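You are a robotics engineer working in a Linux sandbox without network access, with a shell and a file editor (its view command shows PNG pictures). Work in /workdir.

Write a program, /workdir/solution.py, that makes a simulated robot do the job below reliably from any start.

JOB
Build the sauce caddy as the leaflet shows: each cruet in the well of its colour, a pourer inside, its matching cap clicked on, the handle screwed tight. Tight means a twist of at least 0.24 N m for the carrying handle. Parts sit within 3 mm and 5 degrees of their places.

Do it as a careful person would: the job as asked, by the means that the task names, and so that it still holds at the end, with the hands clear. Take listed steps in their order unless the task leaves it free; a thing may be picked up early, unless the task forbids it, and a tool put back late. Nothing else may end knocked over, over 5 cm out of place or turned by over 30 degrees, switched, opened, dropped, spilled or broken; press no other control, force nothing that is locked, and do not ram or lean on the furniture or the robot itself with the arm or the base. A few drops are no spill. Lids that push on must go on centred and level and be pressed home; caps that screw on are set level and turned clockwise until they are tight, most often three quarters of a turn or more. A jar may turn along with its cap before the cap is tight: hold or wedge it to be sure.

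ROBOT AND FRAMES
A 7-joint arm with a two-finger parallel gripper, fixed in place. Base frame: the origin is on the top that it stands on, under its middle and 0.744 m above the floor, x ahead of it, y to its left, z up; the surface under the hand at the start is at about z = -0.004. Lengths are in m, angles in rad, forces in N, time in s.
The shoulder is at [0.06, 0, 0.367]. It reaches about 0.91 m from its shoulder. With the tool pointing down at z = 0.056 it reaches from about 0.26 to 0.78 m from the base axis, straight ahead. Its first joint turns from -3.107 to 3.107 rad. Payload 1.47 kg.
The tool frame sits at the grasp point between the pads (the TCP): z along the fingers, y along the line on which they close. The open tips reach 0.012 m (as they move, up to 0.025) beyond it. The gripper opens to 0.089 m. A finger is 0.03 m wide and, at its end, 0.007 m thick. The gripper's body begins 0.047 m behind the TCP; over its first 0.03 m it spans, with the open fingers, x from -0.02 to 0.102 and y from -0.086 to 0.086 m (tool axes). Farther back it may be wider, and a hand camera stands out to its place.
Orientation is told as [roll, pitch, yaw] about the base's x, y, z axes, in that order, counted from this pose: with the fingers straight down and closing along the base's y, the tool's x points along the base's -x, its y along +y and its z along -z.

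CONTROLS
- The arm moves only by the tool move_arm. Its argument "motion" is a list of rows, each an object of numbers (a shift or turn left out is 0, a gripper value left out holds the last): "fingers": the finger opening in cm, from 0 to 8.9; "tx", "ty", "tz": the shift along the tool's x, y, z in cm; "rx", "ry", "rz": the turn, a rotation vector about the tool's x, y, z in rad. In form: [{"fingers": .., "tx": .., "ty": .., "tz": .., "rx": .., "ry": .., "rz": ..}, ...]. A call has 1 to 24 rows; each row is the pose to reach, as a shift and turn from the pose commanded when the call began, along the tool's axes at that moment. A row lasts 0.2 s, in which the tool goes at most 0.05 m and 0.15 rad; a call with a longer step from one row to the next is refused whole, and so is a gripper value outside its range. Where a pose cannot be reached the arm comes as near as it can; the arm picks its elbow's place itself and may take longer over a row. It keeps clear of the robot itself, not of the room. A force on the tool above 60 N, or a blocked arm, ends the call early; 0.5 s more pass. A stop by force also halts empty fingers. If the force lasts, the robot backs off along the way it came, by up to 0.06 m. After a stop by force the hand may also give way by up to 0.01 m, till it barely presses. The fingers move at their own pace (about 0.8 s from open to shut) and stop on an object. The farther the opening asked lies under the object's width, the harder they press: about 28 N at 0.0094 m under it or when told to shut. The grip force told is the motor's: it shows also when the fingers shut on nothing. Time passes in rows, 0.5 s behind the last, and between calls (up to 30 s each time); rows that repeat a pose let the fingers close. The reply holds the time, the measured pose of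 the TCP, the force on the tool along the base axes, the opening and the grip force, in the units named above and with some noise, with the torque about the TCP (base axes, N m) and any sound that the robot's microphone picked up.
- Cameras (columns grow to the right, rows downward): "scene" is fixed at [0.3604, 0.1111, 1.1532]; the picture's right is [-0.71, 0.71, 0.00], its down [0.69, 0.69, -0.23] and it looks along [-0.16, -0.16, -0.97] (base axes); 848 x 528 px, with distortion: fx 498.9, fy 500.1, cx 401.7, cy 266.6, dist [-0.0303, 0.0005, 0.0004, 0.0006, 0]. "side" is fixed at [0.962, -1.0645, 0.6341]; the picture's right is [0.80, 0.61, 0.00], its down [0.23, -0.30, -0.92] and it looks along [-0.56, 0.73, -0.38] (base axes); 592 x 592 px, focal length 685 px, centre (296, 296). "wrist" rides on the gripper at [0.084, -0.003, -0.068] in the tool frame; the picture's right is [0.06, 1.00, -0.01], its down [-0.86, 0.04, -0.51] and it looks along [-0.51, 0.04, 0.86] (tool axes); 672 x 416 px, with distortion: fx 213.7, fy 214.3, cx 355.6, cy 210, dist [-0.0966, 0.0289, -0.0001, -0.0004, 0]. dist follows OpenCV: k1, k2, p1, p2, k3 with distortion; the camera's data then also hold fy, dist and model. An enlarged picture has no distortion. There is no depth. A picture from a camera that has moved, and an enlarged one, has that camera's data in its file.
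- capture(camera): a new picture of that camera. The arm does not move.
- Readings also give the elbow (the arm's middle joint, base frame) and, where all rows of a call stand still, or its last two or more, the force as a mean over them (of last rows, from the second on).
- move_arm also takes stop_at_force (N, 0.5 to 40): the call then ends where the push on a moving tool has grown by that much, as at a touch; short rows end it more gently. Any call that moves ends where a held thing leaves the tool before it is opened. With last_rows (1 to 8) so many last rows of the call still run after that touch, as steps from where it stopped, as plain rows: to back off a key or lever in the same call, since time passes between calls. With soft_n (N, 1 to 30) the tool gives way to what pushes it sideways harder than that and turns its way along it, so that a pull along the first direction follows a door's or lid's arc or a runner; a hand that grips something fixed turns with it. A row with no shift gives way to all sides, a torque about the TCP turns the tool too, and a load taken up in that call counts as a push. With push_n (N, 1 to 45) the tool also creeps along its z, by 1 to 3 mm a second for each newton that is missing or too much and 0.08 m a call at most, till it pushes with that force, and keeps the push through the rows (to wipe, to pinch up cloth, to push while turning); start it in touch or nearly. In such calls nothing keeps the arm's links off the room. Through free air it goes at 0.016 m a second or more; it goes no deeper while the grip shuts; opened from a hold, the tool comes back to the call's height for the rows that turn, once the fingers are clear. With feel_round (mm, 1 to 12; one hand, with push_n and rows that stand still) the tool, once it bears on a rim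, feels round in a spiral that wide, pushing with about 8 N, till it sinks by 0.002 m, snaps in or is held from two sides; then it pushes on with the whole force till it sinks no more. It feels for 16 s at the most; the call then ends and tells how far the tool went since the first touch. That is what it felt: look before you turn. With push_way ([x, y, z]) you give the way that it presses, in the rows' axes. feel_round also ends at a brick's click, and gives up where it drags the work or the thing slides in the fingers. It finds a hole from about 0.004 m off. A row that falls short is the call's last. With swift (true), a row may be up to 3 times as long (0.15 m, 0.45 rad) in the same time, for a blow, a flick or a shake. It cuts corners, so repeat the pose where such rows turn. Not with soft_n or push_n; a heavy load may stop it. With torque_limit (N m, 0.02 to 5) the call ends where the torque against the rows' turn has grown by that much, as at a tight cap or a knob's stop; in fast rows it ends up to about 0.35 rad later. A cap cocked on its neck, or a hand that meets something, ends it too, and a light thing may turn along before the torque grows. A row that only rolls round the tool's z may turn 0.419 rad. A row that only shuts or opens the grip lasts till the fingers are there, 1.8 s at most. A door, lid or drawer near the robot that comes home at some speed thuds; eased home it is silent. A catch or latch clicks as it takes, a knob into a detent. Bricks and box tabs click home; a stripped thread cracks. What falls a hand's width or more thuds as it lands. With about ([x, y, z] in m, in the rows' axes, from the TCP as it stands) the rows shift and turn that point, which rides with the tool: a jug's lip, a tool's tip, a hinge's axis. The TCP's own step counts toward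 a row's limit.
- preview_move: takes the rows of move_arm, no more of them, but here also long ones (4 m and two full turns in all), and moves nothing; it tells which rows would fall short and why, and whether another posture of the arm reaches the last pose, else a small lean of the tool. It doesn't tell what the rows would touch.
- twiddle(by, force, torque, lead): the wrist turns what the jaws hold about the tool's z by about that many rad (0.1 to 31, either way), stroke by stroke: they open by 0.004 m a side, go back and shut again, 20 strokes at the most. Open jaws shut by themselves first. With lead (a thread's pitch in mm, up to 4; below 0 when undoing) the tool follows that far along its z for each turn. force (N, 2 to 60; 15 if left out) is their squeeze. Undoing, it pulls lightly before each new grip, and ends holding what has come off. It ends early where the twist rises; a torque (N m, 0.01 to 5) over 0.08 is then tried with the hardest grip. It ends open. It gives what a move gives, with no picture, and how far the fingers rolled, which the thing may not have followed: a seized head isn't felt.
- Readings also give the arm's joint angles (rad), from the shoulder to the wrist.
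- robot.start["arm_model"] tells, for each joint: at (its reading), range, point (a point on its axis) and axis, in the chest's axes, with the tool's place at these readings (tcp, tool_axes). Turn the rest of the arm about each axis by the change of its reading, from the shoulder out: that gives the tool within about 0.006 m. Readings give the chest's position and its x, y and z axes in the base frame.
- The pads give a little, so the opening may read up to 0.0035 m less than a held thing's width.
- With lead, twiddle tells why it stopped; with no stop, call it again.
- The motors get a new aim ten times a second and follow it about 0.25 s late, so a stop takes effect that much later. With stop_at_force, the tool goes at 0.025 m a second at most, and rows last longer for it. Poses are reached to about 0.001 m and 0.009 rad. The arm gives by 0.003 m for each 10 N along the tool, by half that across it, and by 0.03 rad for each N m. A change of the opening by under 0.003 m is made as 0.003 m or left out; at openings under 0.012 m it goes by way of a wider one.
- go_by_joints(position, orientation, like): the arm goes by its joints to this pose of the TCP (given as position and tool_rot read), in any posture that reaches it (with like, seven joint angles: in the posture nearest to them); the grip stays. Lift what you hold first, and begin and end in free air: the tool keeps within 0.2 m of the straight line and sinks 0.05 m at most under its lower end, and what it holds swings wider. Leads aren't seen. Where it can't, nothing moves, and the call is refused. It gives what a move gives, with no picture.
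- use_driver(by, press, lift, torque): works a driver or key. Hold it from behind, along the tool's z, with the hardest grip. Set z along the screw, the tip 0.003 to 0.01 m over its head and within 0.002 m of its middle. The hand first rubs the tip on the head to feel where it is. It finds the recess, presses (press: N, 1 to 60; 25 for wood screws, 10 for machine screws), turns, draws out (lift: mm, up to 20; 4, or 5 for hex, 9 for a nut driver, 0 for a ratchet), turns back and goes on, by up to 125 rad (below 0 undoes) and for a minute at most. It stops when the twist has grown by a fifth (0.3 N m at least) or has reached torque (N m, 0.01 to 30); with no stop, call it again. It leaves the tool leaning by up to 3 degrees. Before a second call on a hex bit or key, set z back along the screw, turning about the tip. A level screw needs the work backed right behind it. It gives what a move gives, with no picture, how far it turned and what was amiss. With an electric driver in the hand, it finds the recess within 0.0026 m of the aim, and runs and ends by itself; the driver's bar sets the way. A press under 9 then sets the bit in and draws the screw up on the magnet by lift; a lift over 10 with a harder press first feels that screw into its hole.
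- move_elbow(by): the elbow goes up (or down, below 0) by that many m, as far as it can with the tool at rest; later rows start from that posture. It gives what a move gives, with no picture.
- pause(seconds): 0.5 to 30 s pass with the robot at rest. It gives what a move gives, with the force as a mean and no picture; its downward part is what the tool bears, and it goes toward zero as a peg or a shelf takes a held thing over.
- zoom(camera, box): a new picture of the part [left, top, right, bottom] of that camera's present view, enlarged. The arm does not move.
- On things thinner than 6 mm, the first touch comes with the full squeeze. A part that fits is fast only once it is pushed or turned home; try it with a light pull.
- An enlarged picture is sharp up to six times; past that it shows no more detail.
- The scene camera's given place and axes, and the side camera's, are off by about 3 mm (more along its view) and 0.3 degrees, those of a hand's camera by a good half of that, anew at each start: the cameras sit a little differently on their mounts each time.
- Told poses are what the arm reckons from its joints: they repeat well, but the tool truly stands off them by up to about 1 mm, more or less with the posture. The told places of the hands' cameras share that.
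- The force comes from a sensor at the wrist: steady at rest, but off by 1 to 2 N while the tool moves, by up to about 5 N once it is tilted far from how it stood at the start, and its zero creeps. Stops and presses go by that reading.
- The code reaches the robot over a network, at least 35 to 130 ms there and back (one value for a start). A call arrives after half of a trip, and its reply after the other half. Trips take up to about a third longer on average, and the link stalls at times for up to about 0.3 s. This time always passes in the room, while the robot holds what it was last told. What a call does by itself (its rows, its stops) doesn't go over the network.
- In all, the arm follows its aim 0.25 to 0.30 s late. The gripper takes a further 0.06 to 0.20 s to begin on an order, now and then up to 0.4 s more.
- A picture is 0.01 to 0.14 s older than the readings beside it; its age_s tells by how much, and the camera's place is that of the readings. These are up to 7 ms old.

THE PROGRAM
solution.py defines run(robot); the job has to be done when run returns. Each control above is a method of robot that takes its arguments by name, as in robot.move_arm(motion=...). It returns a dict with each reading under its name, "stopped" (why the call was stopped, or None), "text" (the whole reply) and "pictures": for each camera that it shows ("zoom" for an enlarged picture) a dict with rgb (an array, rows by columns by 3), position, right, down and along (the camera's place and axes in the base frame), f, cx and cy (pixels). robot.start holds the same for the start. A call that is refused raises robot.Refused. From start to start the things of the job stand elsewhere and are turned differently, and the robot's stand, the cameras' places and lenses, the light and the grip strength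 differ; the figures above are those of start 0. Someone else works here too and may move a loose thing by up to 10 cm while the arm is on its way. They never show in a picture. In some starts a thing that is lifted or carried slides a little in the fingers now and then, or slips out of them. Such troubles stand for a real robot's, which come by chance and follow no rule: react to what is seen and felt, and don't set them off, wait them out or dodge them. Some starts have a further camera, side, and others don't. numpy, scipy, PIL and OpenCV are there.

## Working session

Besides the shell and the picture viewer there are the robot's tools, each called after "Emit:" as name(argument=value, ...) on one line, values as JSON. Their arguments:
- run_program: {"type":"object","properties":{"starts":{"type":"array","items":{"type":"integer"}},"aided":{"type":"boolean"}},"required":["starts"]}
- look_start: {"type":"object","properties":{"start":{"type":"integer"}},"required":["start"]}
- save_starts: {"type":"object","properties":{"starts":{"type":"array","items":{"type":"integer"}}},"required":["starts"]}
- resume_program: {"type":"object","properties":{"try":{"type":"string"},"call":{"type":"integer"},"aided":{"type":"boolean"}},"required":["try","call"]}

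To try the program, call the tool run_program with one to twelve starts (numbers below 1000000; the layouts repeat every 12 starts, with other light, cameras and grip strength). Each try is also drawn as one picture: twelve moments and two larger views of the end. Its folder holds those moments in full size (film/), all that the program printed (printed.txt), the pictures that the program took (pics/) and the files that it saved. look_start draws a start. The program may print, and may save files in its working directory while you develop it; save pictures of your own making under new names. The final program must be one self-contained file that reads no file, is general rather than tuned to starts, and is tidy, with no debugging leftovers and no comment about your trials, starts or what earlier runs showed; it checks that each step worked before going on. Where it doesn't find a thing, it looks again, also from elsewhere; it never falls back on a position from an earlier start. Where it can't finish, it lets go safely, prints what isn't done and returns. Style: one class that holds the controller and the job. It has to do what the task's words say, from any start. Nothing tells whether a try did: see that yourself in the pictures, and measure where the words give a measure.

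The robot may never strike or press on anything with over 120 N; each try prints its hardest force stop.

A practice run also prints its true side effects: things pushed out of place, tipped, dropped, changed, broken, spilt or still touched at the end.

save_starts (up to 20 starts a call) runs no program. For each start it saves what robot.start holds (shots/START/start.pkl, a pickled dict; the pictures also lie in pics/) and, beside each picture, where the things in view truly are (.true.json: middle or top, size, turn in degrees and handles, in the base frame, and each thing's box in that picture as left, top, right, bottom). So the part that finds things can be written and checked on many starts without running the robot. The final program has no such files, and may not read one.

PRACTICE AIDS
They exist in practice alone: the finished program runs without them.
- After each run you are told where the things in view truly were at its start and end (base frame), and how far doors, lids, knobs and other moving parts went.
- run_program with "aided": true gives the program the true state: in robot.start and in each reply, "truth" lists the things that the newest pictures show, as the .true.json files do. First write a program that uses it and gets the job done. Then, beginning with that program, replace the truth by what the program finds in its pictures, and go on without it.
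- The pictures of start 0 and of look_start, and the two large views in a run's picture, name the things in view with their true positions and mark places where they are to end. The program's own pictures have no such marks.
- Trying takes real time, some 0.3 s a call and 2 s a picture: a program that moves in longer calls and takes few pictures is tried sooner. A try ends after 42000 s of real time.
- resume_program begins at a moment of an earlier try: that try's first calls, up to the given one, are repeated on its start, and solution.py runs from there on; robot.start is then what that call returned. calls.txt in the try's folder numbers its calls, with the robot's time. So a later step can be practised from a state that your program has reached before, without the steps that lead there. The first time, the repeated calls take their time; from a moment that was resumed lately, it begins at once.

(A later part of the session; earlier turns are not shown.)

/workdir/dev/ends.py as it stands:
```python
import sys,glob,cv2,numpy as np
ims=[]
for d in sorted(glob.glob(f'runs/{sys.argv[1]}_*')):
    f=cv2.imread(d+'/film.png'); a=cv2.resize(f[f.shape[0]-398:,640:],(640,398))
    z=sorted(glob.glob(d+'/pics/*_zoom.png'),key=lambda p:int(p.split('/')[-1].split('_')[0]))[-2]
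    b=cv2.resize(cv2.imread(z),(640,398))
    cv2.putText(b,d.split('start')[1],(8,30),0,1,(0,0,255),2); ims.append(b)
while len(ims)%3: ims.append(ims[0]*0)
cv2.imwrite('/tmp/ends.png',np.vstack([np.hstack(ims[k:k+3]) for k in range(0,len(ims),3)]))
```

Emit:
run_program(starts=[812362,812363,812364,812365,812366,812367,812368,812369,812370,812371])

```text
start 812362: the program ran to its end; ended at 1098 s after 729 calls; force stops 0; side effects: none; picture: runs/053_start812362/film.png
truly, at the start (base frame, m): round caddy base middle [0.33, -0.128, 0.031], turned -9.0 degrees; steel sleeve middle [0.174, -0.241, 0.008], turned -11.0 degrees; five-ring guard middle [0.368, -0.403, 0.004], turned -99.0 degrees; white cruet middle [0.439, 0.134, 0.032], turned -22.0 degrees; pourer middle [0.175, -0.415, 0.01], turned 64.0 degrees; black cruet middle [0.33, 0.005, 0.032], turned -115.0 degrees; pourer middle [0.252, -0.006, 0.01], turned -55.0 degrees; yellow cruet middle [0.164, 0.113, 0.032], turned -11.0 degrees; pourer middle [0.283, -0.271, 0.01], turned 163.0 degrees; red cruet middle [0.403, 0.28, 0.032], turned -15.0 degrees; pourer middle [0.229, -0.433, 0.01], turned 14.0 degrees; green cruet middle [0.304, 0.069, 0.032], turned -84.0 degrees; pourer middle [0.146, -0.164, 0.01], turned -103.0 degrees; carrying handle middle [0.196, -0.321, 0.011], turned 41.0 degrees; white cruet cap middle [0.405, -0.021, 0.012], turned 91.0 degrees; black cruet cap middle [0.107, -0.349, 0.012], turned -118.0 degrees
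truly, at the end (base frame, m): round caddy base middle [0.33, -0.128, 0.031], turned -9.0 degrees; steel sleeve middle [0.329, -0.128, 0.025], turned 30.0 degrees; five-ring guard middle [0.325, -0.126, 0.045], turned 63.0 degrees; white cruet middle [0.339, -0.075, 0.049], turned 72.0 degrees; pourer middle [0.339, -0.075, 0.089], turned -12.0 degrees; black cruet middle [0.282, -0.104, 0.049], turned 142.0 degrees; pourer middle [0.384, -0.12, 0.089], turned 137.0 degrees; yellow cruet middle [0.292, -0.166, 0.049], turned 163.0 degrees; pourer middle [0.354, -0.177, 0.089], turned 100.0 degrees; red cruet middle [0.355, -0.178, 0.049], turned -34.0 degrees; pourer middle [0.282, -0.104, 0.089], turned 14.0 degrees; green cruet middle [0.384, -0.12, 0.049], turned 170.0 degrees; pourer middle [0.292, -0.166, 0.089], turned -162.0 degrees; carrying handle middle [0.33, -0.128, 0.095], turned -6.0 degrees; white cruet cap middle [0.339, -0.075, 0.093], turned -33.0 degrees; black cruet cap middle [0.282, -0.104, 0.093], turned -139.0 degrees
The caddy is built.

start 812363: the program ran to its end; ended at 1101 s after 735 calls; force stops 0; side effects: none; picture: runs/053_start812363/film.png
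truly, at the start (base frame, m): round caddy base middle [0.422, 0.032, 0.026], turned -60.0 degrees; steel sleeve middle [0.463, -0.155, 0.004], turned -23.0 degrees; five-ring guard middle [0.634, -0.071, -0.001], turned -43.0 degrees; white cruet middle [0.368, 0.213, 0.027], turned -11.0 degrees; pourer middle [0.404, -0.152, 0.005], turned 106.0 degrees; black cruet middle [0.095, 0.273, 0.027], turned 61.0 degrees; pourer middle [0.429, -0.285, 0.005], turned 12.0 degrees; yellow cruet middle [0.203, 0.04, 0.027], turned -118.0 degrees; pourer middle [0.626, -0.267, 0.005], turned -47.0 degrees; red cruet middle [0.258, -0.093, 0.027], turned -46.0 degrees; pourer middle [0.227, 0.287, 0.005], turned -65.0 degrees; green cruet middle [0.274, 0.172, 0.027], turned -74.0 degrees; pourer middle [0.251, 0.226, 0.005], turned 23.0 degrees; carrying handle middle [0.371, -0.373, 0.007], turned -30.0 degrees; white cruet cap middle [0.539, -0.205, 0.007], turned -77.0 degrees; black cruet cap middle [0.31, -0.276, 0.007], turned -9.0 degrees
truly, at the end (base frame, m): round caddy base middle [0.422, 0.032, 0.026], turned -60.0 degrees; steel sleeve middle [0.422, 0.032, 0.02], turned -6.0 degrees; five-ring guard middle [0.421, 0.036, 0.04], turned 12.0 degrees; white cruet middle [0.468, 0.058, 0.044], turned 5.0 degrees; pourer middle [0.462, -0.005, 0.083], turned 108.0 degrees; black cruet middle [0.41, 0.084, 0.044], turned 86.0 degrees; pourer middle [0.368, 0.037, 0.083], turned 54.0 degrees; yellow cruet middle [0.369, 0.037, 0.044], turned 10.0 degrees; pourer middle [0.467, 0.058, 0.083], turned 114.0 degrees; red cruet middle [0.4, -0.018, 0.044], turned -161.0 degrees; pourer middle [0.41, 0.084, 0.083], turned -17.0 degrees; green cruet middle [0.462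, -0.005, 0.044], turned 169.0 degrees; carrying handle middle [0.422, 0.032, 0.089], turned -5.0 degrees; white cruet cap middle [0.468, 0.058, 0.087], turned -61.0 degrees; black cruet cap middle [0.41, 0.084, 0.087], turned 51.0 degrees; yellow cruet cap middle [0.369, 0.037, 0.087], turned 157.0 degrees
The caddy is built.

start 812364: the program ran to its end; ended at 1165 s after 789 calls; force stops 0; side effects: none; picture: runs/053_start812364/film.png
truly, at the start (base frame, m): round caddy base middle [0.284, 0.102, 0.036], turned -37.0 degrees; steel sleeve middle [0.2, -0.094, 0.01], turned 53.0 degrees; five-ring guard middle [0.554, -0.08, 0.005], turned -34.0 degrees; white cruet middle [0.433, 0.156, 0.037], turned -173.0 degrees; pourer middle [0.457, -0.282, 0.012], turned 0.0 degrees; black cruet middle [0.194, 0.233, 0.037], turned 27.0 degrees; pourer middle [0.339, -0.179, 0.012], turned 40.0 degrees; yellow cruet middle [0.366, -0.124, 0.037], turned -26.0 degrees; pourer middle [0.144, 0.356, 0.012], turned -15.0 degrees; red cruet middle [0.186, 0.404, 0.037], turned 67.0 degrees; pourer middle [0.238, 0.312, 0.012], turned -26.0 degrees; green cruet middle [0.077, 0.302, 0.037], turned 16.0 degrees; pourer middle [0.207, -0.292, 0.012], turned 141.0 degrees; carrying handle middle [0.407, -0.05, 0.014], turned 32.0 degrees; white cruet cap middle [0.416, -0.19, 0.014], turned -23.0 degrees; black cruet cap middle [0.077, 0.4, 0.014], turned -94.0 degrees
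truly, at the end (base frame, m): round caddy base middle [0.283, 0.102, 0.036], turned -37.0 degrees; steel sleeve middle [0.282, 0.102, 0.03], turned 15.0 degrees; five-ring guard middle [0.289, 0.1, 0.052], turned -109.0 degrees; white cruet middle [0.321, 0.152, 0.057], turned -97.0 degrees; pourer middle [0.322, 0.152, 0.103], turned 21.0 degrees; black cruet middle [0.246, 0.154, 0.057], turned 33.0 degrees; pourer middle [0.281, 0.038, 0.103], turned -90.0 degrees; yellow cruet middle [0.223, 0.085, 0.057], turned -129.0 degrees; red cruet middle [0.281, 0.038, 0.057], turned 150.0 degrees; pourer middle [0.343, 0.082, 0.103], turned 132.0 degrees; green cruet middle [0.343, 0.081, 0.057], turned -29.0 degrees; pourer middle [0.246, 0.154, 0.103], turned 175.0 degrees; carrying handle middle [0.283, 0.102, 0.11], turned -163.0 degrees; white cruet cap middle [0.321, 0.152, 0.107], turned -34.0 degrees; black cruet cap middle [0.246, 0.154, 0.107], turned 21.0 degrees; yellow cruet cap middle [0.223, 0.085, 0.107], turned 40.0 degrees
Trying again: the pourer is not where it was.
The caddy is built.

start 812365: the program ran to its end; ended at 1179 s after 742 calls; force stops 0; side effects: none; picture: runs/053_start812365/film.png
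truly, at the start (base frame, m): round caddy base middle [0.363, 0.091, 0.032], turned -50.0 degrees; steel sleeve middle [0.495, -0.138, 0.007], turned -134.0 degrees; five-ring guard middle [0.621, -0.059, 0.001], turned -60.0 degrees; white cruet middle [0.321, 0.263, 0.034], turned 177.0 degrees; pourer middle [0.56, 0.109, 0.008], turned -112.0 degrees; black cruet middle [0.245, 0.322, 0.034], turned -141.0 degrees; pourer middle [0.389, -0.217, 0.008], turned 71.0 degrees; yellow cruet middle [0.041, 0.329, 0.034], turned -116.0 degrees; pourer middle [0.162, 0.481, 0.008], turned 76.0 degrees; red cruet middle [0.248, -0.118, 0.034], turned 139.0 degrees; pourer middle [0.128, 0.388, 0.008], turned 47.0 degrees; green cruet middle [0.234, 0.189, 0.034], turned -74.0 degrees; pourer middle [0.385, 0.261, 0.008], turned -135.0 degrees; carrying handle middle [0.523, -0.346, 0.01], turned 122.0 degrees; white cruet cap middle [0.456, 0.208, 0.01], turned 5.0 degrees; black cruet cap middle [0.32, -0.1, 0.01], turned -34.0 degrees
truly, at the end (base frame, m): round caddy base middle [0.363, 0.091, 0.032], turned -50.0 degrees; steel sleeve middle [0.362, 0.091, 0.026], turned -62.0 degrees; five-ring guard middle [0.368, 0.095, 0.049], turned -51.0 degrees; white cruet middle [0.412, 0.132, 0.053], turned 169.0 degrees; pourer middle [0.348, 0.031, 0.099], turned 158.0 degrees; black cruet middle [0.341, 0.15, 0.053], turned 136.0 degrees; pourer middle [0.3, 0.088, 0.099], turned -97.0 degrees; yellow cruet middle [0.3, 0.088, 0.053], turned 51.0 degrees; red cruet middle [0.349, 0.031, 0.053], turned 14.0 degrees; pourer middle [0.341, 0.15, 0.099], turned -134.0 degrees; green cruet middle [0.417, 0.059, 0.053], turned 161.0 degrees; pourer middle [0.417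, 0.058, 0.099], turned 56.0 degrees; carrying handle middle [0.363, 0.091, 0.106], turned 147.0 degrees; white cruet cap middle [0.412, 0.132, 0.103], turned -165.0 degrees; black cruet cap middle [0.341, 0.15, 0.103], turned -45.0 degrees; yellow cruet cap middle [0.3, 0.088, 0.103], turned 22.0 degrees
Trying again: the pourer is not where it was.
The caddy is built.

start 812366: the program ran to its end; ended at 1015 s after 697 calls; force stops 0; side effects: none; picture: runs/053_start812366/film.png
truly, at the start (base frame, m): round caddy base middle [0.311, -0.114, 0.036], turned -99.0 degrees; steel sleeve middle [0.435, -0.227, 0.012], turned -29.0 degrees; five-ring guard middle [0.472, -0.394, 0.007], turned -62.0 degrees; white cruet middle [0.328, 0.039, 0.037], turned -116.0 degrees; pourer middle [0.135, -0.48, 0.013], turned -58.0 degrees; black cruet middle [0.398, 0.235, 0.037], turned 7.0 degrees; pourer middle [0.349, 0.101, 0.013], turned -21.0 degrees; yellow cruet middle [0.425, 0.03, 0.037], turned 143.0 degrees; pourer middle [0.236, -0.453, 0.013], turned 144.0 degrees; red cruet middle [0.417, 0.094, 0.037], turned -34.0 degrees; pourer middle [0.195, -0.26, 0.013], turned -170.0 degrees; green cruet middle [0.227, 0.01, 0.037], turned -36.0 degrees; pourer middle [0.25, 0.196, 0.013], turned 74.0 degrees; carrying handle middle [0.251, -0.396, 0.015], turned -30.0 degrees; white cruet cap middle [0.008, -0.341, 0.015], turned -89.0 degrees; black cruet cap middle [0.111, -0.247, 0.015], turned 134.0 degrees
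truly, at the end (base frame, m): round caddy base middle [0.312, -0.114, 0.036], turned -99.0 degrees; steel sleeve middle [0.312, -0.114, 0.03], turned 105.0 degrees; five-ring guard middle [0.307, -0.117, 0.05], turned 117.0 degrees; white cruet middle [0.368, -0.123, 0.054], turned 172.0 degrees; pourer middle [0.368, -0.122, 0.096], turned -47.0 degrees; black cruet middle [0.338, -0.062, 0.054], turned 96.0 degrees; yellow cruet middle [0.271, -0.073, 0.054], turned 179.0 degrees; pourer middle [0.338, -0.062, 0.096], turned -128.0 degrees; red cruet middle [0.261, -0.14, 0.054], turned -170.0 degrees; pourer middle [0.321, -0.172, 0.096], turned 142.0 degrees; green cruet middle [0.321, -0.171, 0.054], turned -123.0 degrees; pourer middle [0.271, -0.073, 0.096], turned 98.0 degrees; carrying handle middle [0.312, -0.114, 0.103], turned 91.0 degrees; white cruet cap middle [0.368, -0.123, 0.1], turned -107.0 degrees; black cruet cap middle [0.338, -0.062, 0.1], turned -142.0 degrees; yellow cruet cap middle [0.271, -0.073, 0.1], turned 10.0 degrees
The caddy is built.

start 812367: the program ran to its end; ended at 1026 s after 675 calls; force stops 0; side effects: none; picture: runs/053_start812367/film.png
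truly, at the start (base frame, m): round caddy base middle [0.279, -0.288, 0.039], turned -84.0 degrees; steel sleeve middle [0.37, -0.455, 0.013], turned 180.0 degrees; five-ring guard middle [0.325, -0.575, 0.008], turned -18.0 degrees; white cruet middle [0.277, 0.015, 0.04], turned -112.0 degrees; pourer middle [0.097, -0.485, 0.015], turned -22.0 degrees; black cruet middle [0.223, -0.105, 0.04], turned -93.0 degrees; pourer middle [0.149, -0.682, 0.015], turned 55.0 degrees; yellow cruet middle [0.397, -0.189, 0.04], turned -25.0 degrees; pourer middle [0.144, -0.377, 0.015], turned -78.0 degrees; red cruet middle [0.153, -0.166, 0.04], turned 153.0 degrees; pourer middle [0.299, -0.069, 0.015], turned -109.0 degrees; green cruet middle [0.443, -0.07, 0.04], turned 15.0 degrees; pourer middle [0.116, -0.255, 0.015], turned 156.0 degrees; carrying handle middle [0.405, -0.358, 0.016], turned -114.0 degrees; white cruet cap middle [0.297, 0.123, 0.017], turned 179.0 degrees; black cruet cap middle [0.141, -0.564, 0.017], turned 141.0 degrees
truly, at the end (base frame, m): round caddy base middle [0.279, -0.288, 0.039], turned -84.0 degrees; steel sleeve middle [0.28, -0.288, 0.032], turned -89.0 degrees; five-ring guard middle [0.281, -0.282, 0.055], turned -13.0 degrees; white cruet middle [0.341, -0.282, 0.059], turned -91.0 degrees; pourer middle [0.293, -0.228, 0.105], turned 61.0 degrees; black cruet middle [0.293, -0.228, 0.059], turned -9.0 degrees; pourer middle [0.341, -0.282, 0.105], turned 5.0 degrees; yellow cruet middle [0.225, -0.258, 0.059], turned -2.0 degrees; pourer middle [0.305, -0.345, 0.105], turned -46.0 degrees; red cruet middle [0.233, -0.33, 0.059], turned 51.0 degrees; pourer middle [0.225, -0.258, 0.105], turned 95.0 degrees; green cruet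 middle [0.305, -0.345, 0.059], turned -167.0 degrees; pourer middle [0.233, -0.33, 0.105], turned 108.0 degrees; carrying handle middle [0.279, -0.288, 0.111], turned 108.0 degrees; white cruet cap middle [0.341, -0.282, 0.109], turned 90.0 degrees; black cruet cap middle [0.293, -0.228, 0.109], turned -113.0 degrees
The caddy is built.

start 812368: the program ran to its end; ended at 1025 s after 687 calls; force stops 0; side effects: none; picture: runs/053_start812368/film.png
truly, at the start (base frame, m): round caddy base middle [0.303, -0.292, 0.03], turned -99.0 degrees; steel sleeve middle [0.089, -0.513, 0.005], turned -5.0 degrees; five-ring guard middle [0.397, -0.59, 0.0], turned 6.0 degrees; white cruet middle [0.251, -0.433, 0.031], turned 65.0 degrees; pourer middle [0.207, -0.558, 0.006], turned -147.0 degrees; black cruet middle [0.275, -0.018, 0.031], turned 98.0 degrees; pourer middle [0.155, -0.204, 0.006], turned 141.0 degrees; yellow cruet middle [0.339, 0.081, 0.031], turned -119.0 degrees; pourer middle [0.413, 0.067, 0.006], turned -86.0 degrees; red cruet middle [0.35, -0.13, 0.031], turned 174.0 degrees; pourer middle [0.371, -0.475, 0.006], turned -15.0 degrees; green cruet middle [0.184, -0.056, 0.031], turned -116.0 degrees; pourer middle [0.144, -0.452, 0.006], turned 26.0 degrees; carrying handle middle [-0.028, -0.569, 0.008], turned 156.0 degrees; white cruet cap middle [0.108, -0.366, 0.008], turned -113.0 degrees; black cruet cap middle [0.423, -0.064, 0.008], turned -51.0 degrees
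truly, at the end (base frame, m): round caddy base middle [0.303, -0.292, 0.03], turned -99.0 degrees; steel sleeve middle [0.303, -0.291, 0.023], turned 11.0 degrees; five-ring guard middle [0.299, -0.288, 0.045], turned 45.0 degrees; white cruet middle [0.362, -0.301, 0.049], turned 59.0 degrees; pourer middle [0.33, -0.238, 0.093], turned -29.0 degrees; black cruet middle [0.33, -0.238, 0.049], turned 131.0 degrees; pourer middle [0.313, -0.352, 0.093], turned 170.0 degrees; yellow cruet middle [0.261, -0.25, 0.049], turned -102.0 degrees; pourer middle [0.362, -0.301, 0.093], turned -54.0 degrees; red cruet middle [0.248, -0.32, 0.049], turned -46.0 degrees; pourer middle [0.248, -0.32, 0.093], turned -97.0 degrees; green cruet middle [0.313, -0.351, 0.049], turned -162.0 degrees; pourer middle [0.261, -0.249, 0.093], turned -85.0 degrees; carrying handle middle [0.303, -0.292, 0.1], turned 45.0 degrees; white cruet cap middle [0.362, -0.301, 0.098], turned 165.0 degrees; black cruet cap middle [0.33, -0.238, 0.098], turned -82.0 degrees
Trying again: the sleeve slipped out of the fingers.
The caddy is built.

start 812369: the program ran to its end; ended at 1305 s after 857 calls; force stops 0; side effects: none; picture: runs/053_start812369/film.png
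truly, at the start (base frame, m): round caddy base middle [0.29, -0.291, 0.027], turned -87.0 degrees; steel sleeve middle [0.153, -0.375, 0.004], turned 67.0 degrees; five-ring guard middle [0.321, -0.539, -0.001], turned -124.0 degrees; white cruet middle [0.155, -0.292, 0.028], turned -148.0 degrees; pourer middle [0.186, -0.508, 0.005], turned -75.0 degrees; black cruet middle [0.363, 0.145, 0.028], turned 145.0 degrees; pourer middle [0.375, 0.006, 0.005], turned 158.0 degrees; yellow cruet middle [0.426, -0.031, 0.028], turned -126.0 degrees; pourer middle [0.526, 0.124, 0.005], turned -167.0 degrees; red cruet middle [0.378, -0.147, 0.028], turned -89.0 degrees; pourer middle [0.044, -0.472, 0.005], turned 178.0 degrees; green cruet middle [0.516, -0.015, 0.028], turned 5.0 degrees; pourer middle [0.124, -0.514, 0.005], turned -95.0 degrees; carrying handle middle [0.248, -0.417, 0.006], turned 178.0 degrees; white cruet cap middle [0.054, -0.163, 0.007], turned 28.0 degrees; black cruet cap middle [0.427, -0.31, 0.007], turned 23.0 degrees
truly, at the end (base frame, m): round caddy base middle [0.291, -0.291, 0.027], turned -87.0 degrees; steel sleeve middle [0.29, -0.291, 0.021], turned 76.0 degrees; five-ring guard middle [0.286, -0.295, 0.041], turned 128.0 degrees; white cruet middle [0.347, -0.289, 0.045], turned -97.0 degrees; pourer middle [0.309, -0.344, 0.086], turned -88.0 degrees; black cruet middle [0.306, -0.238, 0.045], turned -95.0 degrees; pourer middle [0.306, -0.238, 0.086], turned -16.0 degrees; yellow cruet middle [0.243, -0.261, 0.045], turned 99.0 degrees; pourer middle [0.347, -0.29, 0.086], turned -55.0 degrees; red cruet middle [0.247, -0.327, 0.045], turned -150.0 degrees; pourer middle [0.244, -0.261, 0.086], turned -174.0 degrees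; green cruet middle [0.309, -0.344, 0.045], turned -158.0 degrees; pourer middle [0.247, -0.326, 0.086], turned 74.0 degrees; carrying handle middle [0.291, -0.291, 0.092], turned 12.0 degrees; white cruet cap middle [0.347, -0.289, 0.089], turned 142.0 degrees; black cruet cap middle [0.306, -0.238, 0.089], turned 28.0 degrees
Trying again: the pourer slipped out of the fingers.
The caddy is built.

start 812370: the program ran to its end; ended at 1111 s after 712 calls; force stops 0; side effects: none; picture: runs/053_start812370/film.png
truly, at the start (base frame, m): round caddy base middle [0.305, -0.252, 0.03], turned -104.0 degrees; steel sleeve middle [0.39, -0.388, 0.006], turned -179.0 degrees; five-ring guard middle [0.391, -0.528, 0.001], turned 27.0 degrees; white cruet middle [0.32, -0.074, 0.032], turned -45.0 degrees; pourer middle [0.138, -0.23, 0.007], turned -56.0 degrees; black cruet middle [0.404, 0.182, 0.032], turned 98.0 degrees; pourer middle [0.459, -0.279, 0.007], turned -100.0 degrees; yellow cruet middle [0.321, -0.005, 0.032], turned 96.0 degrees; pourer middle [0.234, 0.126, 0.007], turned 84.0 degrees; red cruet middle [0.426, -0.192, 0.032], turned -161.0 degrees; pourer middle [0.086, -0.466, 0.007], turned 122.0 degrees; green cruet middle [0.391, 0.009, 0.032], turned -80.0 degrees; pourer middle [0.328, -0.389, 0.007], turned 110.0 degrees; carrying handle middle [0.039, -0.583, 0.009], turned 105.0 degrees; white cruet cap middle [0.454, -0.021, 0.009], turned 98.0 degrees; black cruet cap middle [0.433, -0.406, 0.009], turned -65.0 degrees
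truly, at the end (base frame, m): round caddy base middle [0.306, -0.251, 0.03], turned -104.0 degrees; steel sleeve middle [0.305, -0.251, 0.024], turned 156.0 degrees; five-ring guard middle [0.309, -0.247, 0.046], turned -34.0 degrees; white cruet middle [0.364, -0.267, 0.05], turned 100.0 degrees; pourer middle [0.267, -0.205, 0.094], turned 127.0 degrees; black cruet middle [0.337, -0.201, 0.05], turned 24.0 degrees; pourer middle [0.25, -0.273, 0.094], turned -121.0 degrees; yellow cruet middle [0.267, -0.205, 0.05], turned -33.0 degrees; pourer middle [0.363, -0.266, 0.094], turned 46.0 degrees; red cruet middle [0.25, -0.273, 0.05], turned 180.0 degrees; pourer middle [0.337, -0.201, 0.094], turned -136.0 degrees; green cruet middle [0.31, -0.312, 0.05], turned -166.0 degrees; pourer middle [0.31, -0.312, 0.094], turned 103.0 degrees; carrying handle middle [0.306, -0.251, 0.1], turned 23.0 degrees; white cruet cap middle [0.364, -0.267, 0.098], turned 144.0 degrees; black cruet cap middle [0.337, -0.201, 0.098], turned -11.0 degrees
The caddy is built.

start 812371: the program ran to its end; ended at 1140 s after 712 calls; force stops 0; side effects: none; picture: runs/053_start812371/film.png
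truly, at the start (base frame, m): round caddy base middle [0.296, -0.285, 0.034], turned -104.0 degrees; steel sleeve middle [0.419, -0.132, 0.01], turned 139.0 degrees; five-ring guard middle [0.391, -0.565, 0.005], turned -89.0 degrees; white cruet middle [0.423, -0.35, 0.035], turned 112.0 degrees; pourer middle [0.211, -0.487, 0.011], turned -75.0 degrees; black cruet middle [0.102, -0.235, 0.035], turned -5.0 degrees; pourer middle [0.169, -0.305, 0.011], turned -140.0 degrees; yellow cruet middle [0.367, 0.143, 0.035], turned -112.0 degrees; pourer middle [0.253, -0.165, 0.011], turned -12.0 degrees; red cruet middle [0.4, 0.017, 0.035], turned -118.0 degrees; pourer middle [0.277, -0.111, 0.011], turned -25.0 degrees; green cruet middle [0.203, -0.037, 0.035], turned -51.0 degrees; pourer middle [0.13, -0.484, 0.011], turned -57.0 degrees; carrying handle middle [0.052, -0.433, 0.013], turned 172.0 degrees; white cruet cap middle [0.135, -0.587, 0.013], turned 4.0 degrees; black cruet cap middle [0.256, -0.529, 0.013], turned 105.0 degrees
truly, at the end (base frame, m): round caddy base middle [0.297, -0.285, 0.034], turned -105.0 degrees; steel sleeve middle [0.297, -0.285, 0.028], turned -118.0 degrees; five-ring guard middle [0.297, -0.291, 0.049], turned -179.0 degrees; white cruet middle [0.353, -0.301, 0.053], turned 143.0 degrees; pourer middle [0.328, -0.237, 0.096], turned 44.0 degrees; black cruet middle [0.328, -0.237, 0.053], turned 110.0 degrees; pourer middle [0.242, -0.306, 0.096], turned -111.0 degrees; yellow cruet middle [0.261, -0.24, 0.053], turned 54.0 degrees; pourer middle [0.299, -0.344, 0.096], turned -165.0 degrees; red cruet middle [0.242, -0.306, 0.053], turned 127.0 degrees; pourer middle [0.261, -0.24, 0.096], turned 89.0 degrees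; green cruet middle [0.299, -0.343, 0.053], turned -109.0 degrees; pourer middle [0.352, -0.301, 0.096], turned -22.0 degrees; carrying handle middle [0.297, -0.285, 0.102], turned -9.0 degrees; white cruet cap middle [0.353, -0.301, 0.1], turned -105.0 degrees; black cruet cap middle [0.328, -0.237, 0.1], turned 151.0 degrees
The caddy is built.
```

```bash
cd /workdir && python3 dev/ends.py 053; cmp solution.py runs/053_start812371/solution.py && echo "solution.py is the one that ran"; grep -nE "print\(|open\(|#" solution.py | grep -v -- "-----" | cut -c1-170; grep -c "^class " solution.py
```

```text
solution.py is the one that ran
20:# The kit's proportions in mm; its true size is measured. A solid has an outer wall and a bore,
21:# both as (radius, height) from the foot up, and the circles that show as edges (rims).
44:# The ways a part can rest on the table: its axis' tilt in degrees, and the height (mm) of its plainest edges.
54:# Paint against the table beside it: redness, yellowness and lightness, as logarithms of ratios.
57:# Heights in mm over a part's foot: where it is gripped (and how wide it is there) and how low the fingertips go.
58:# seat is the height of its foot in the finished caddy; from entry above that it can touch what it goes onto,
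59:# and from guided above it, it may be let go. The fingers then open by spare (m), which is enough to shed
60:# a light part that clings to a pad. span (m) is how much a picture of it takes in.
71:# The least score of a fit that is believed.
73:LEAFLET_HEIGHT, LEAFLET_SLOPE = 0.72, np.pi / 3  # as a share of its width, and in rad
77:SWAY = 0.15  # how far the upper arm may lean back
82:SIDEWAYS_GIVE = 0.0002  # m for each newton
84:DETOUR = 12.0  # the awkwardness from which it pays to set a part down and grip it anew
85:GRAZING = 100.0  # the awkwardness of a pose that may just touch something: a last resort
86:SHAFT = 16.0  # mm across; a handle that stands on its head is taken there
87:FACET = np.pi / 4  # the handle's head has eight sides
89:TIGHT = 0.24  # N m
90:# A finger's stretches: from and to how far behind its tip, and how thick.
92:JAWS = ((-0.015, -0.045, -0.047), (0.015, 0.045, 0.025))  # the box that the fingertips sweep as they close
1583:            self.sprung[2] += height - self.tool[2, 3]  # pads that slide down the head relieve the arm
1659:        print(f"Trying again: {upset}.")
1669:            print(f"While backing off, {upset}.")
1692:            print("The caddy is built.")
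1695:            print(f"Stopped: {trouble}. Not done:", ", ".join(f"{colour or 'the'} {kind}" for kind, colour in to_do))
1
```

View /tmp/ends.png

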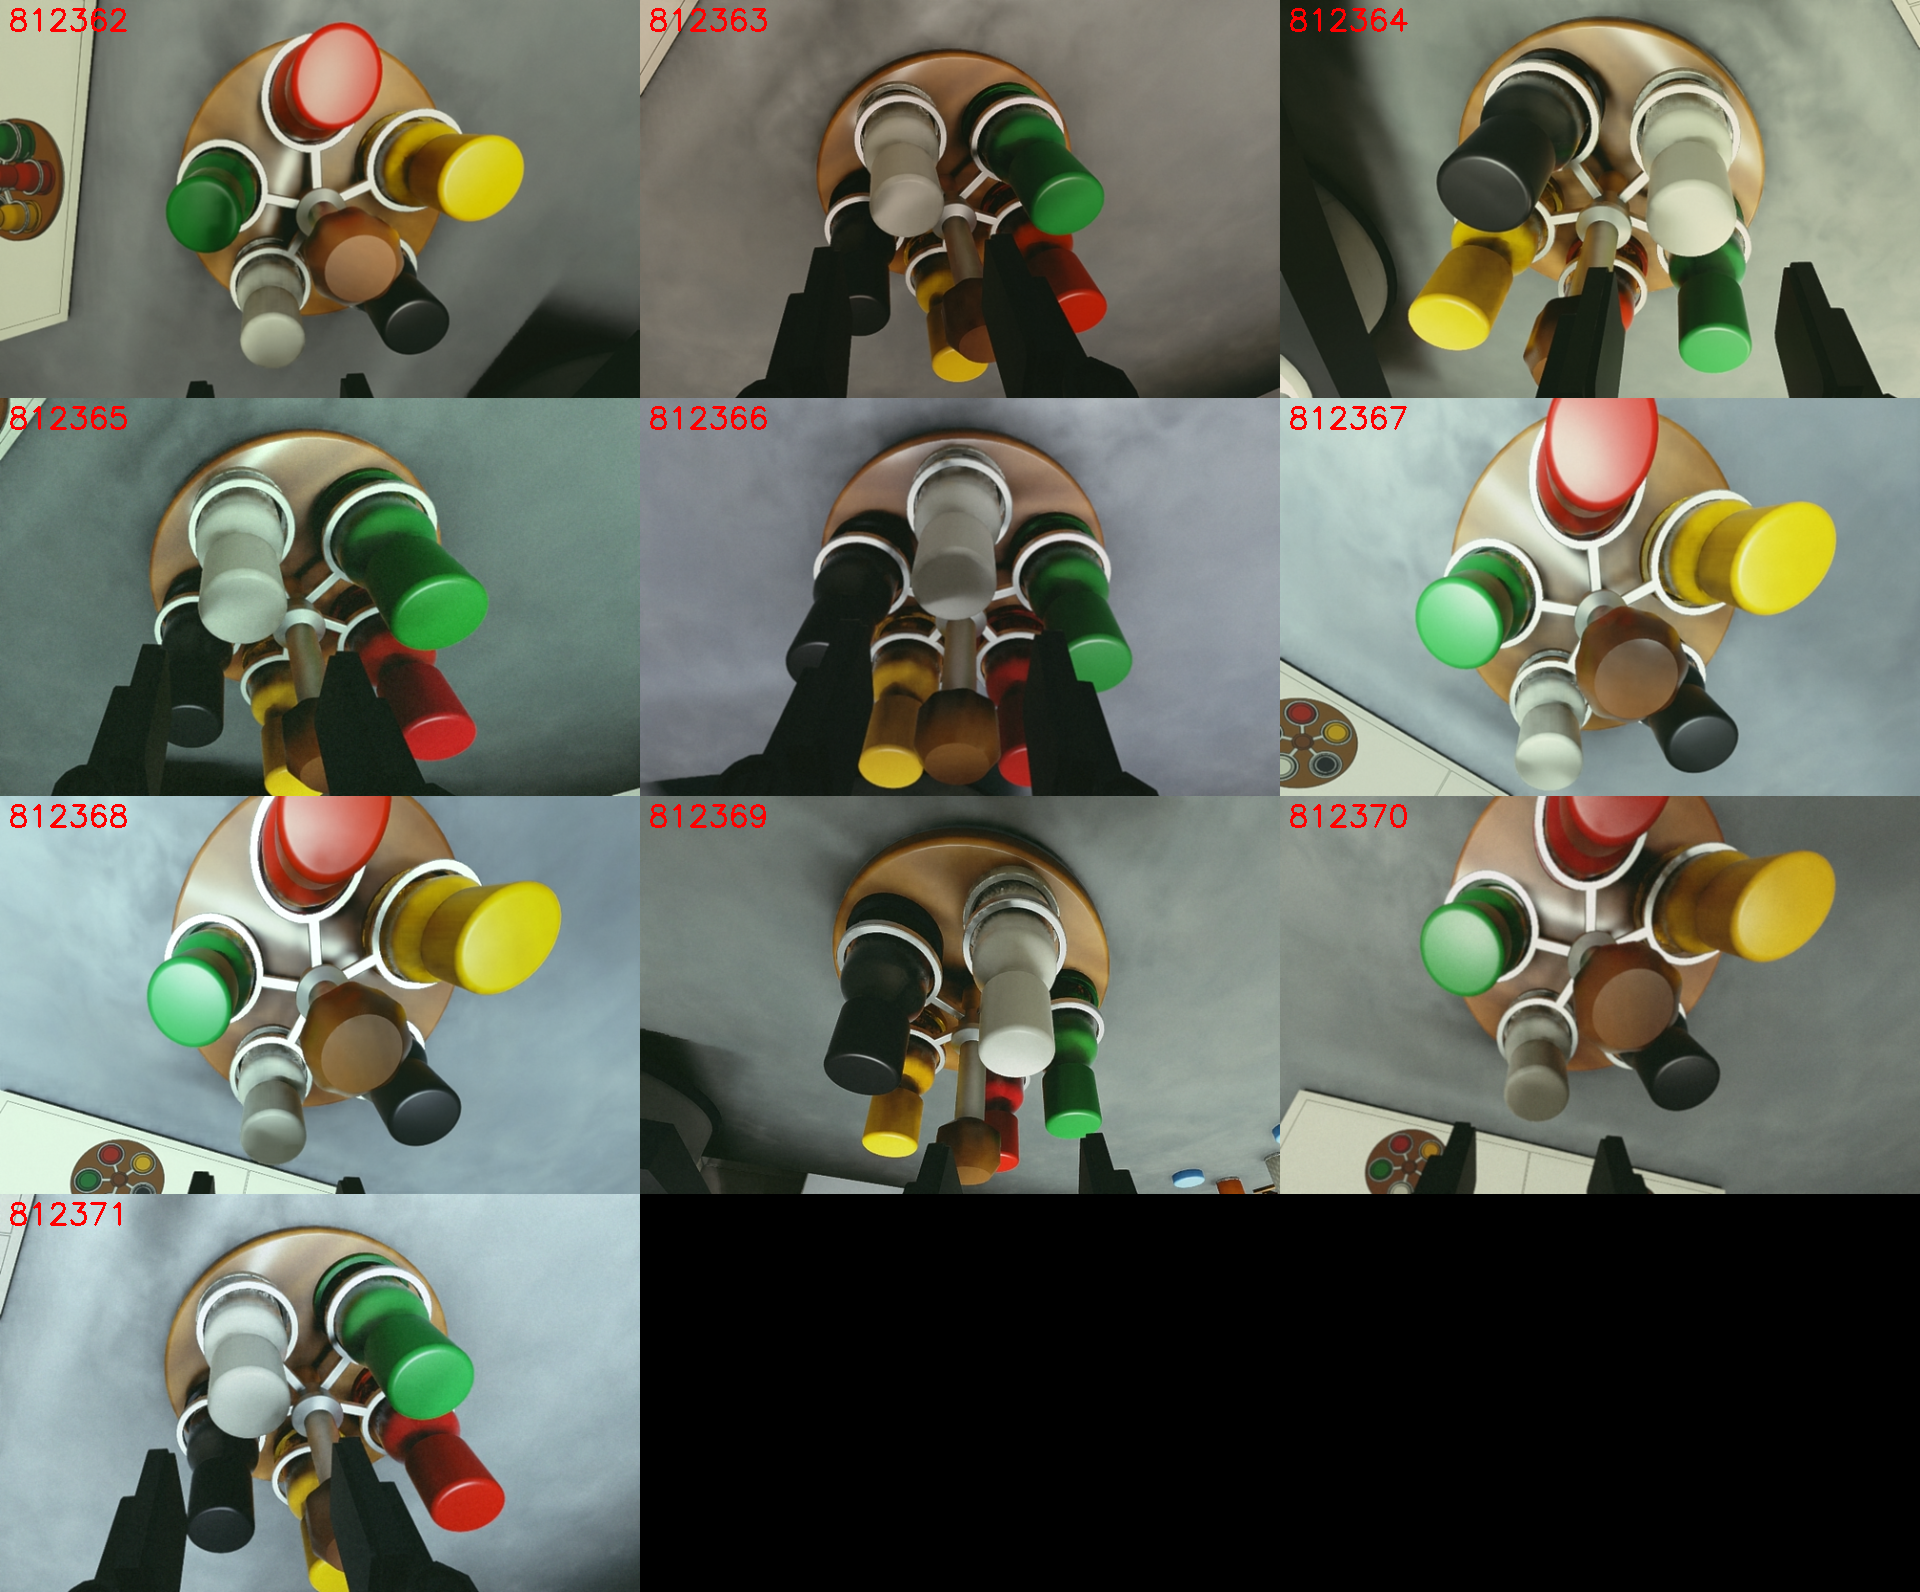

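```bash
cd /workdir && python3 - <<'P'
import glob,cv2,numpy as np
z=sorted(glob.glob('runs/053_start812364/pics/*_zoom.png'),key=lambda p:int(p.split('/')[-1].split('_')[0]))
cv2.imwrite('/tmp/v.png',np.hstack([cv2.resize(cv2.imread(z[k]),(520,322)) for k in (-23,-16,-9)]))
P
```

```text
(no output)
```

View /tmp/v.png

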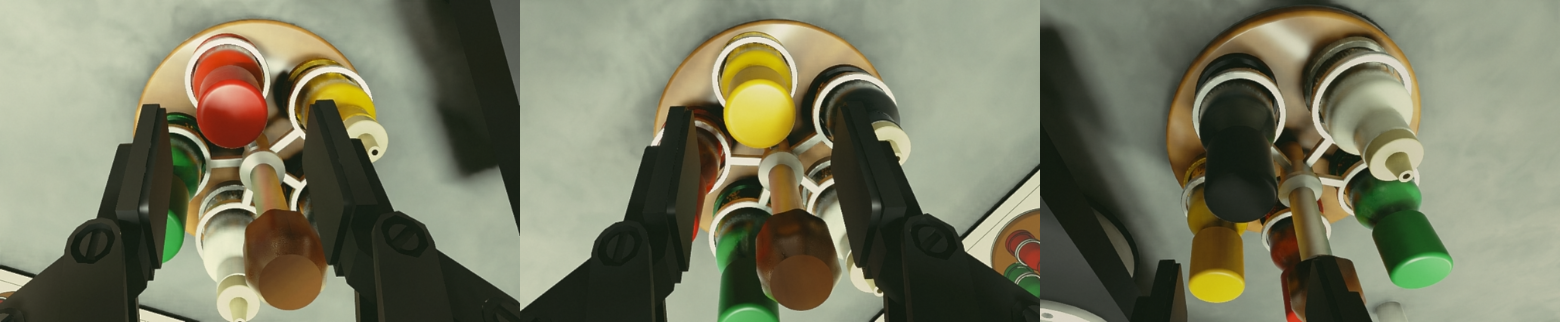

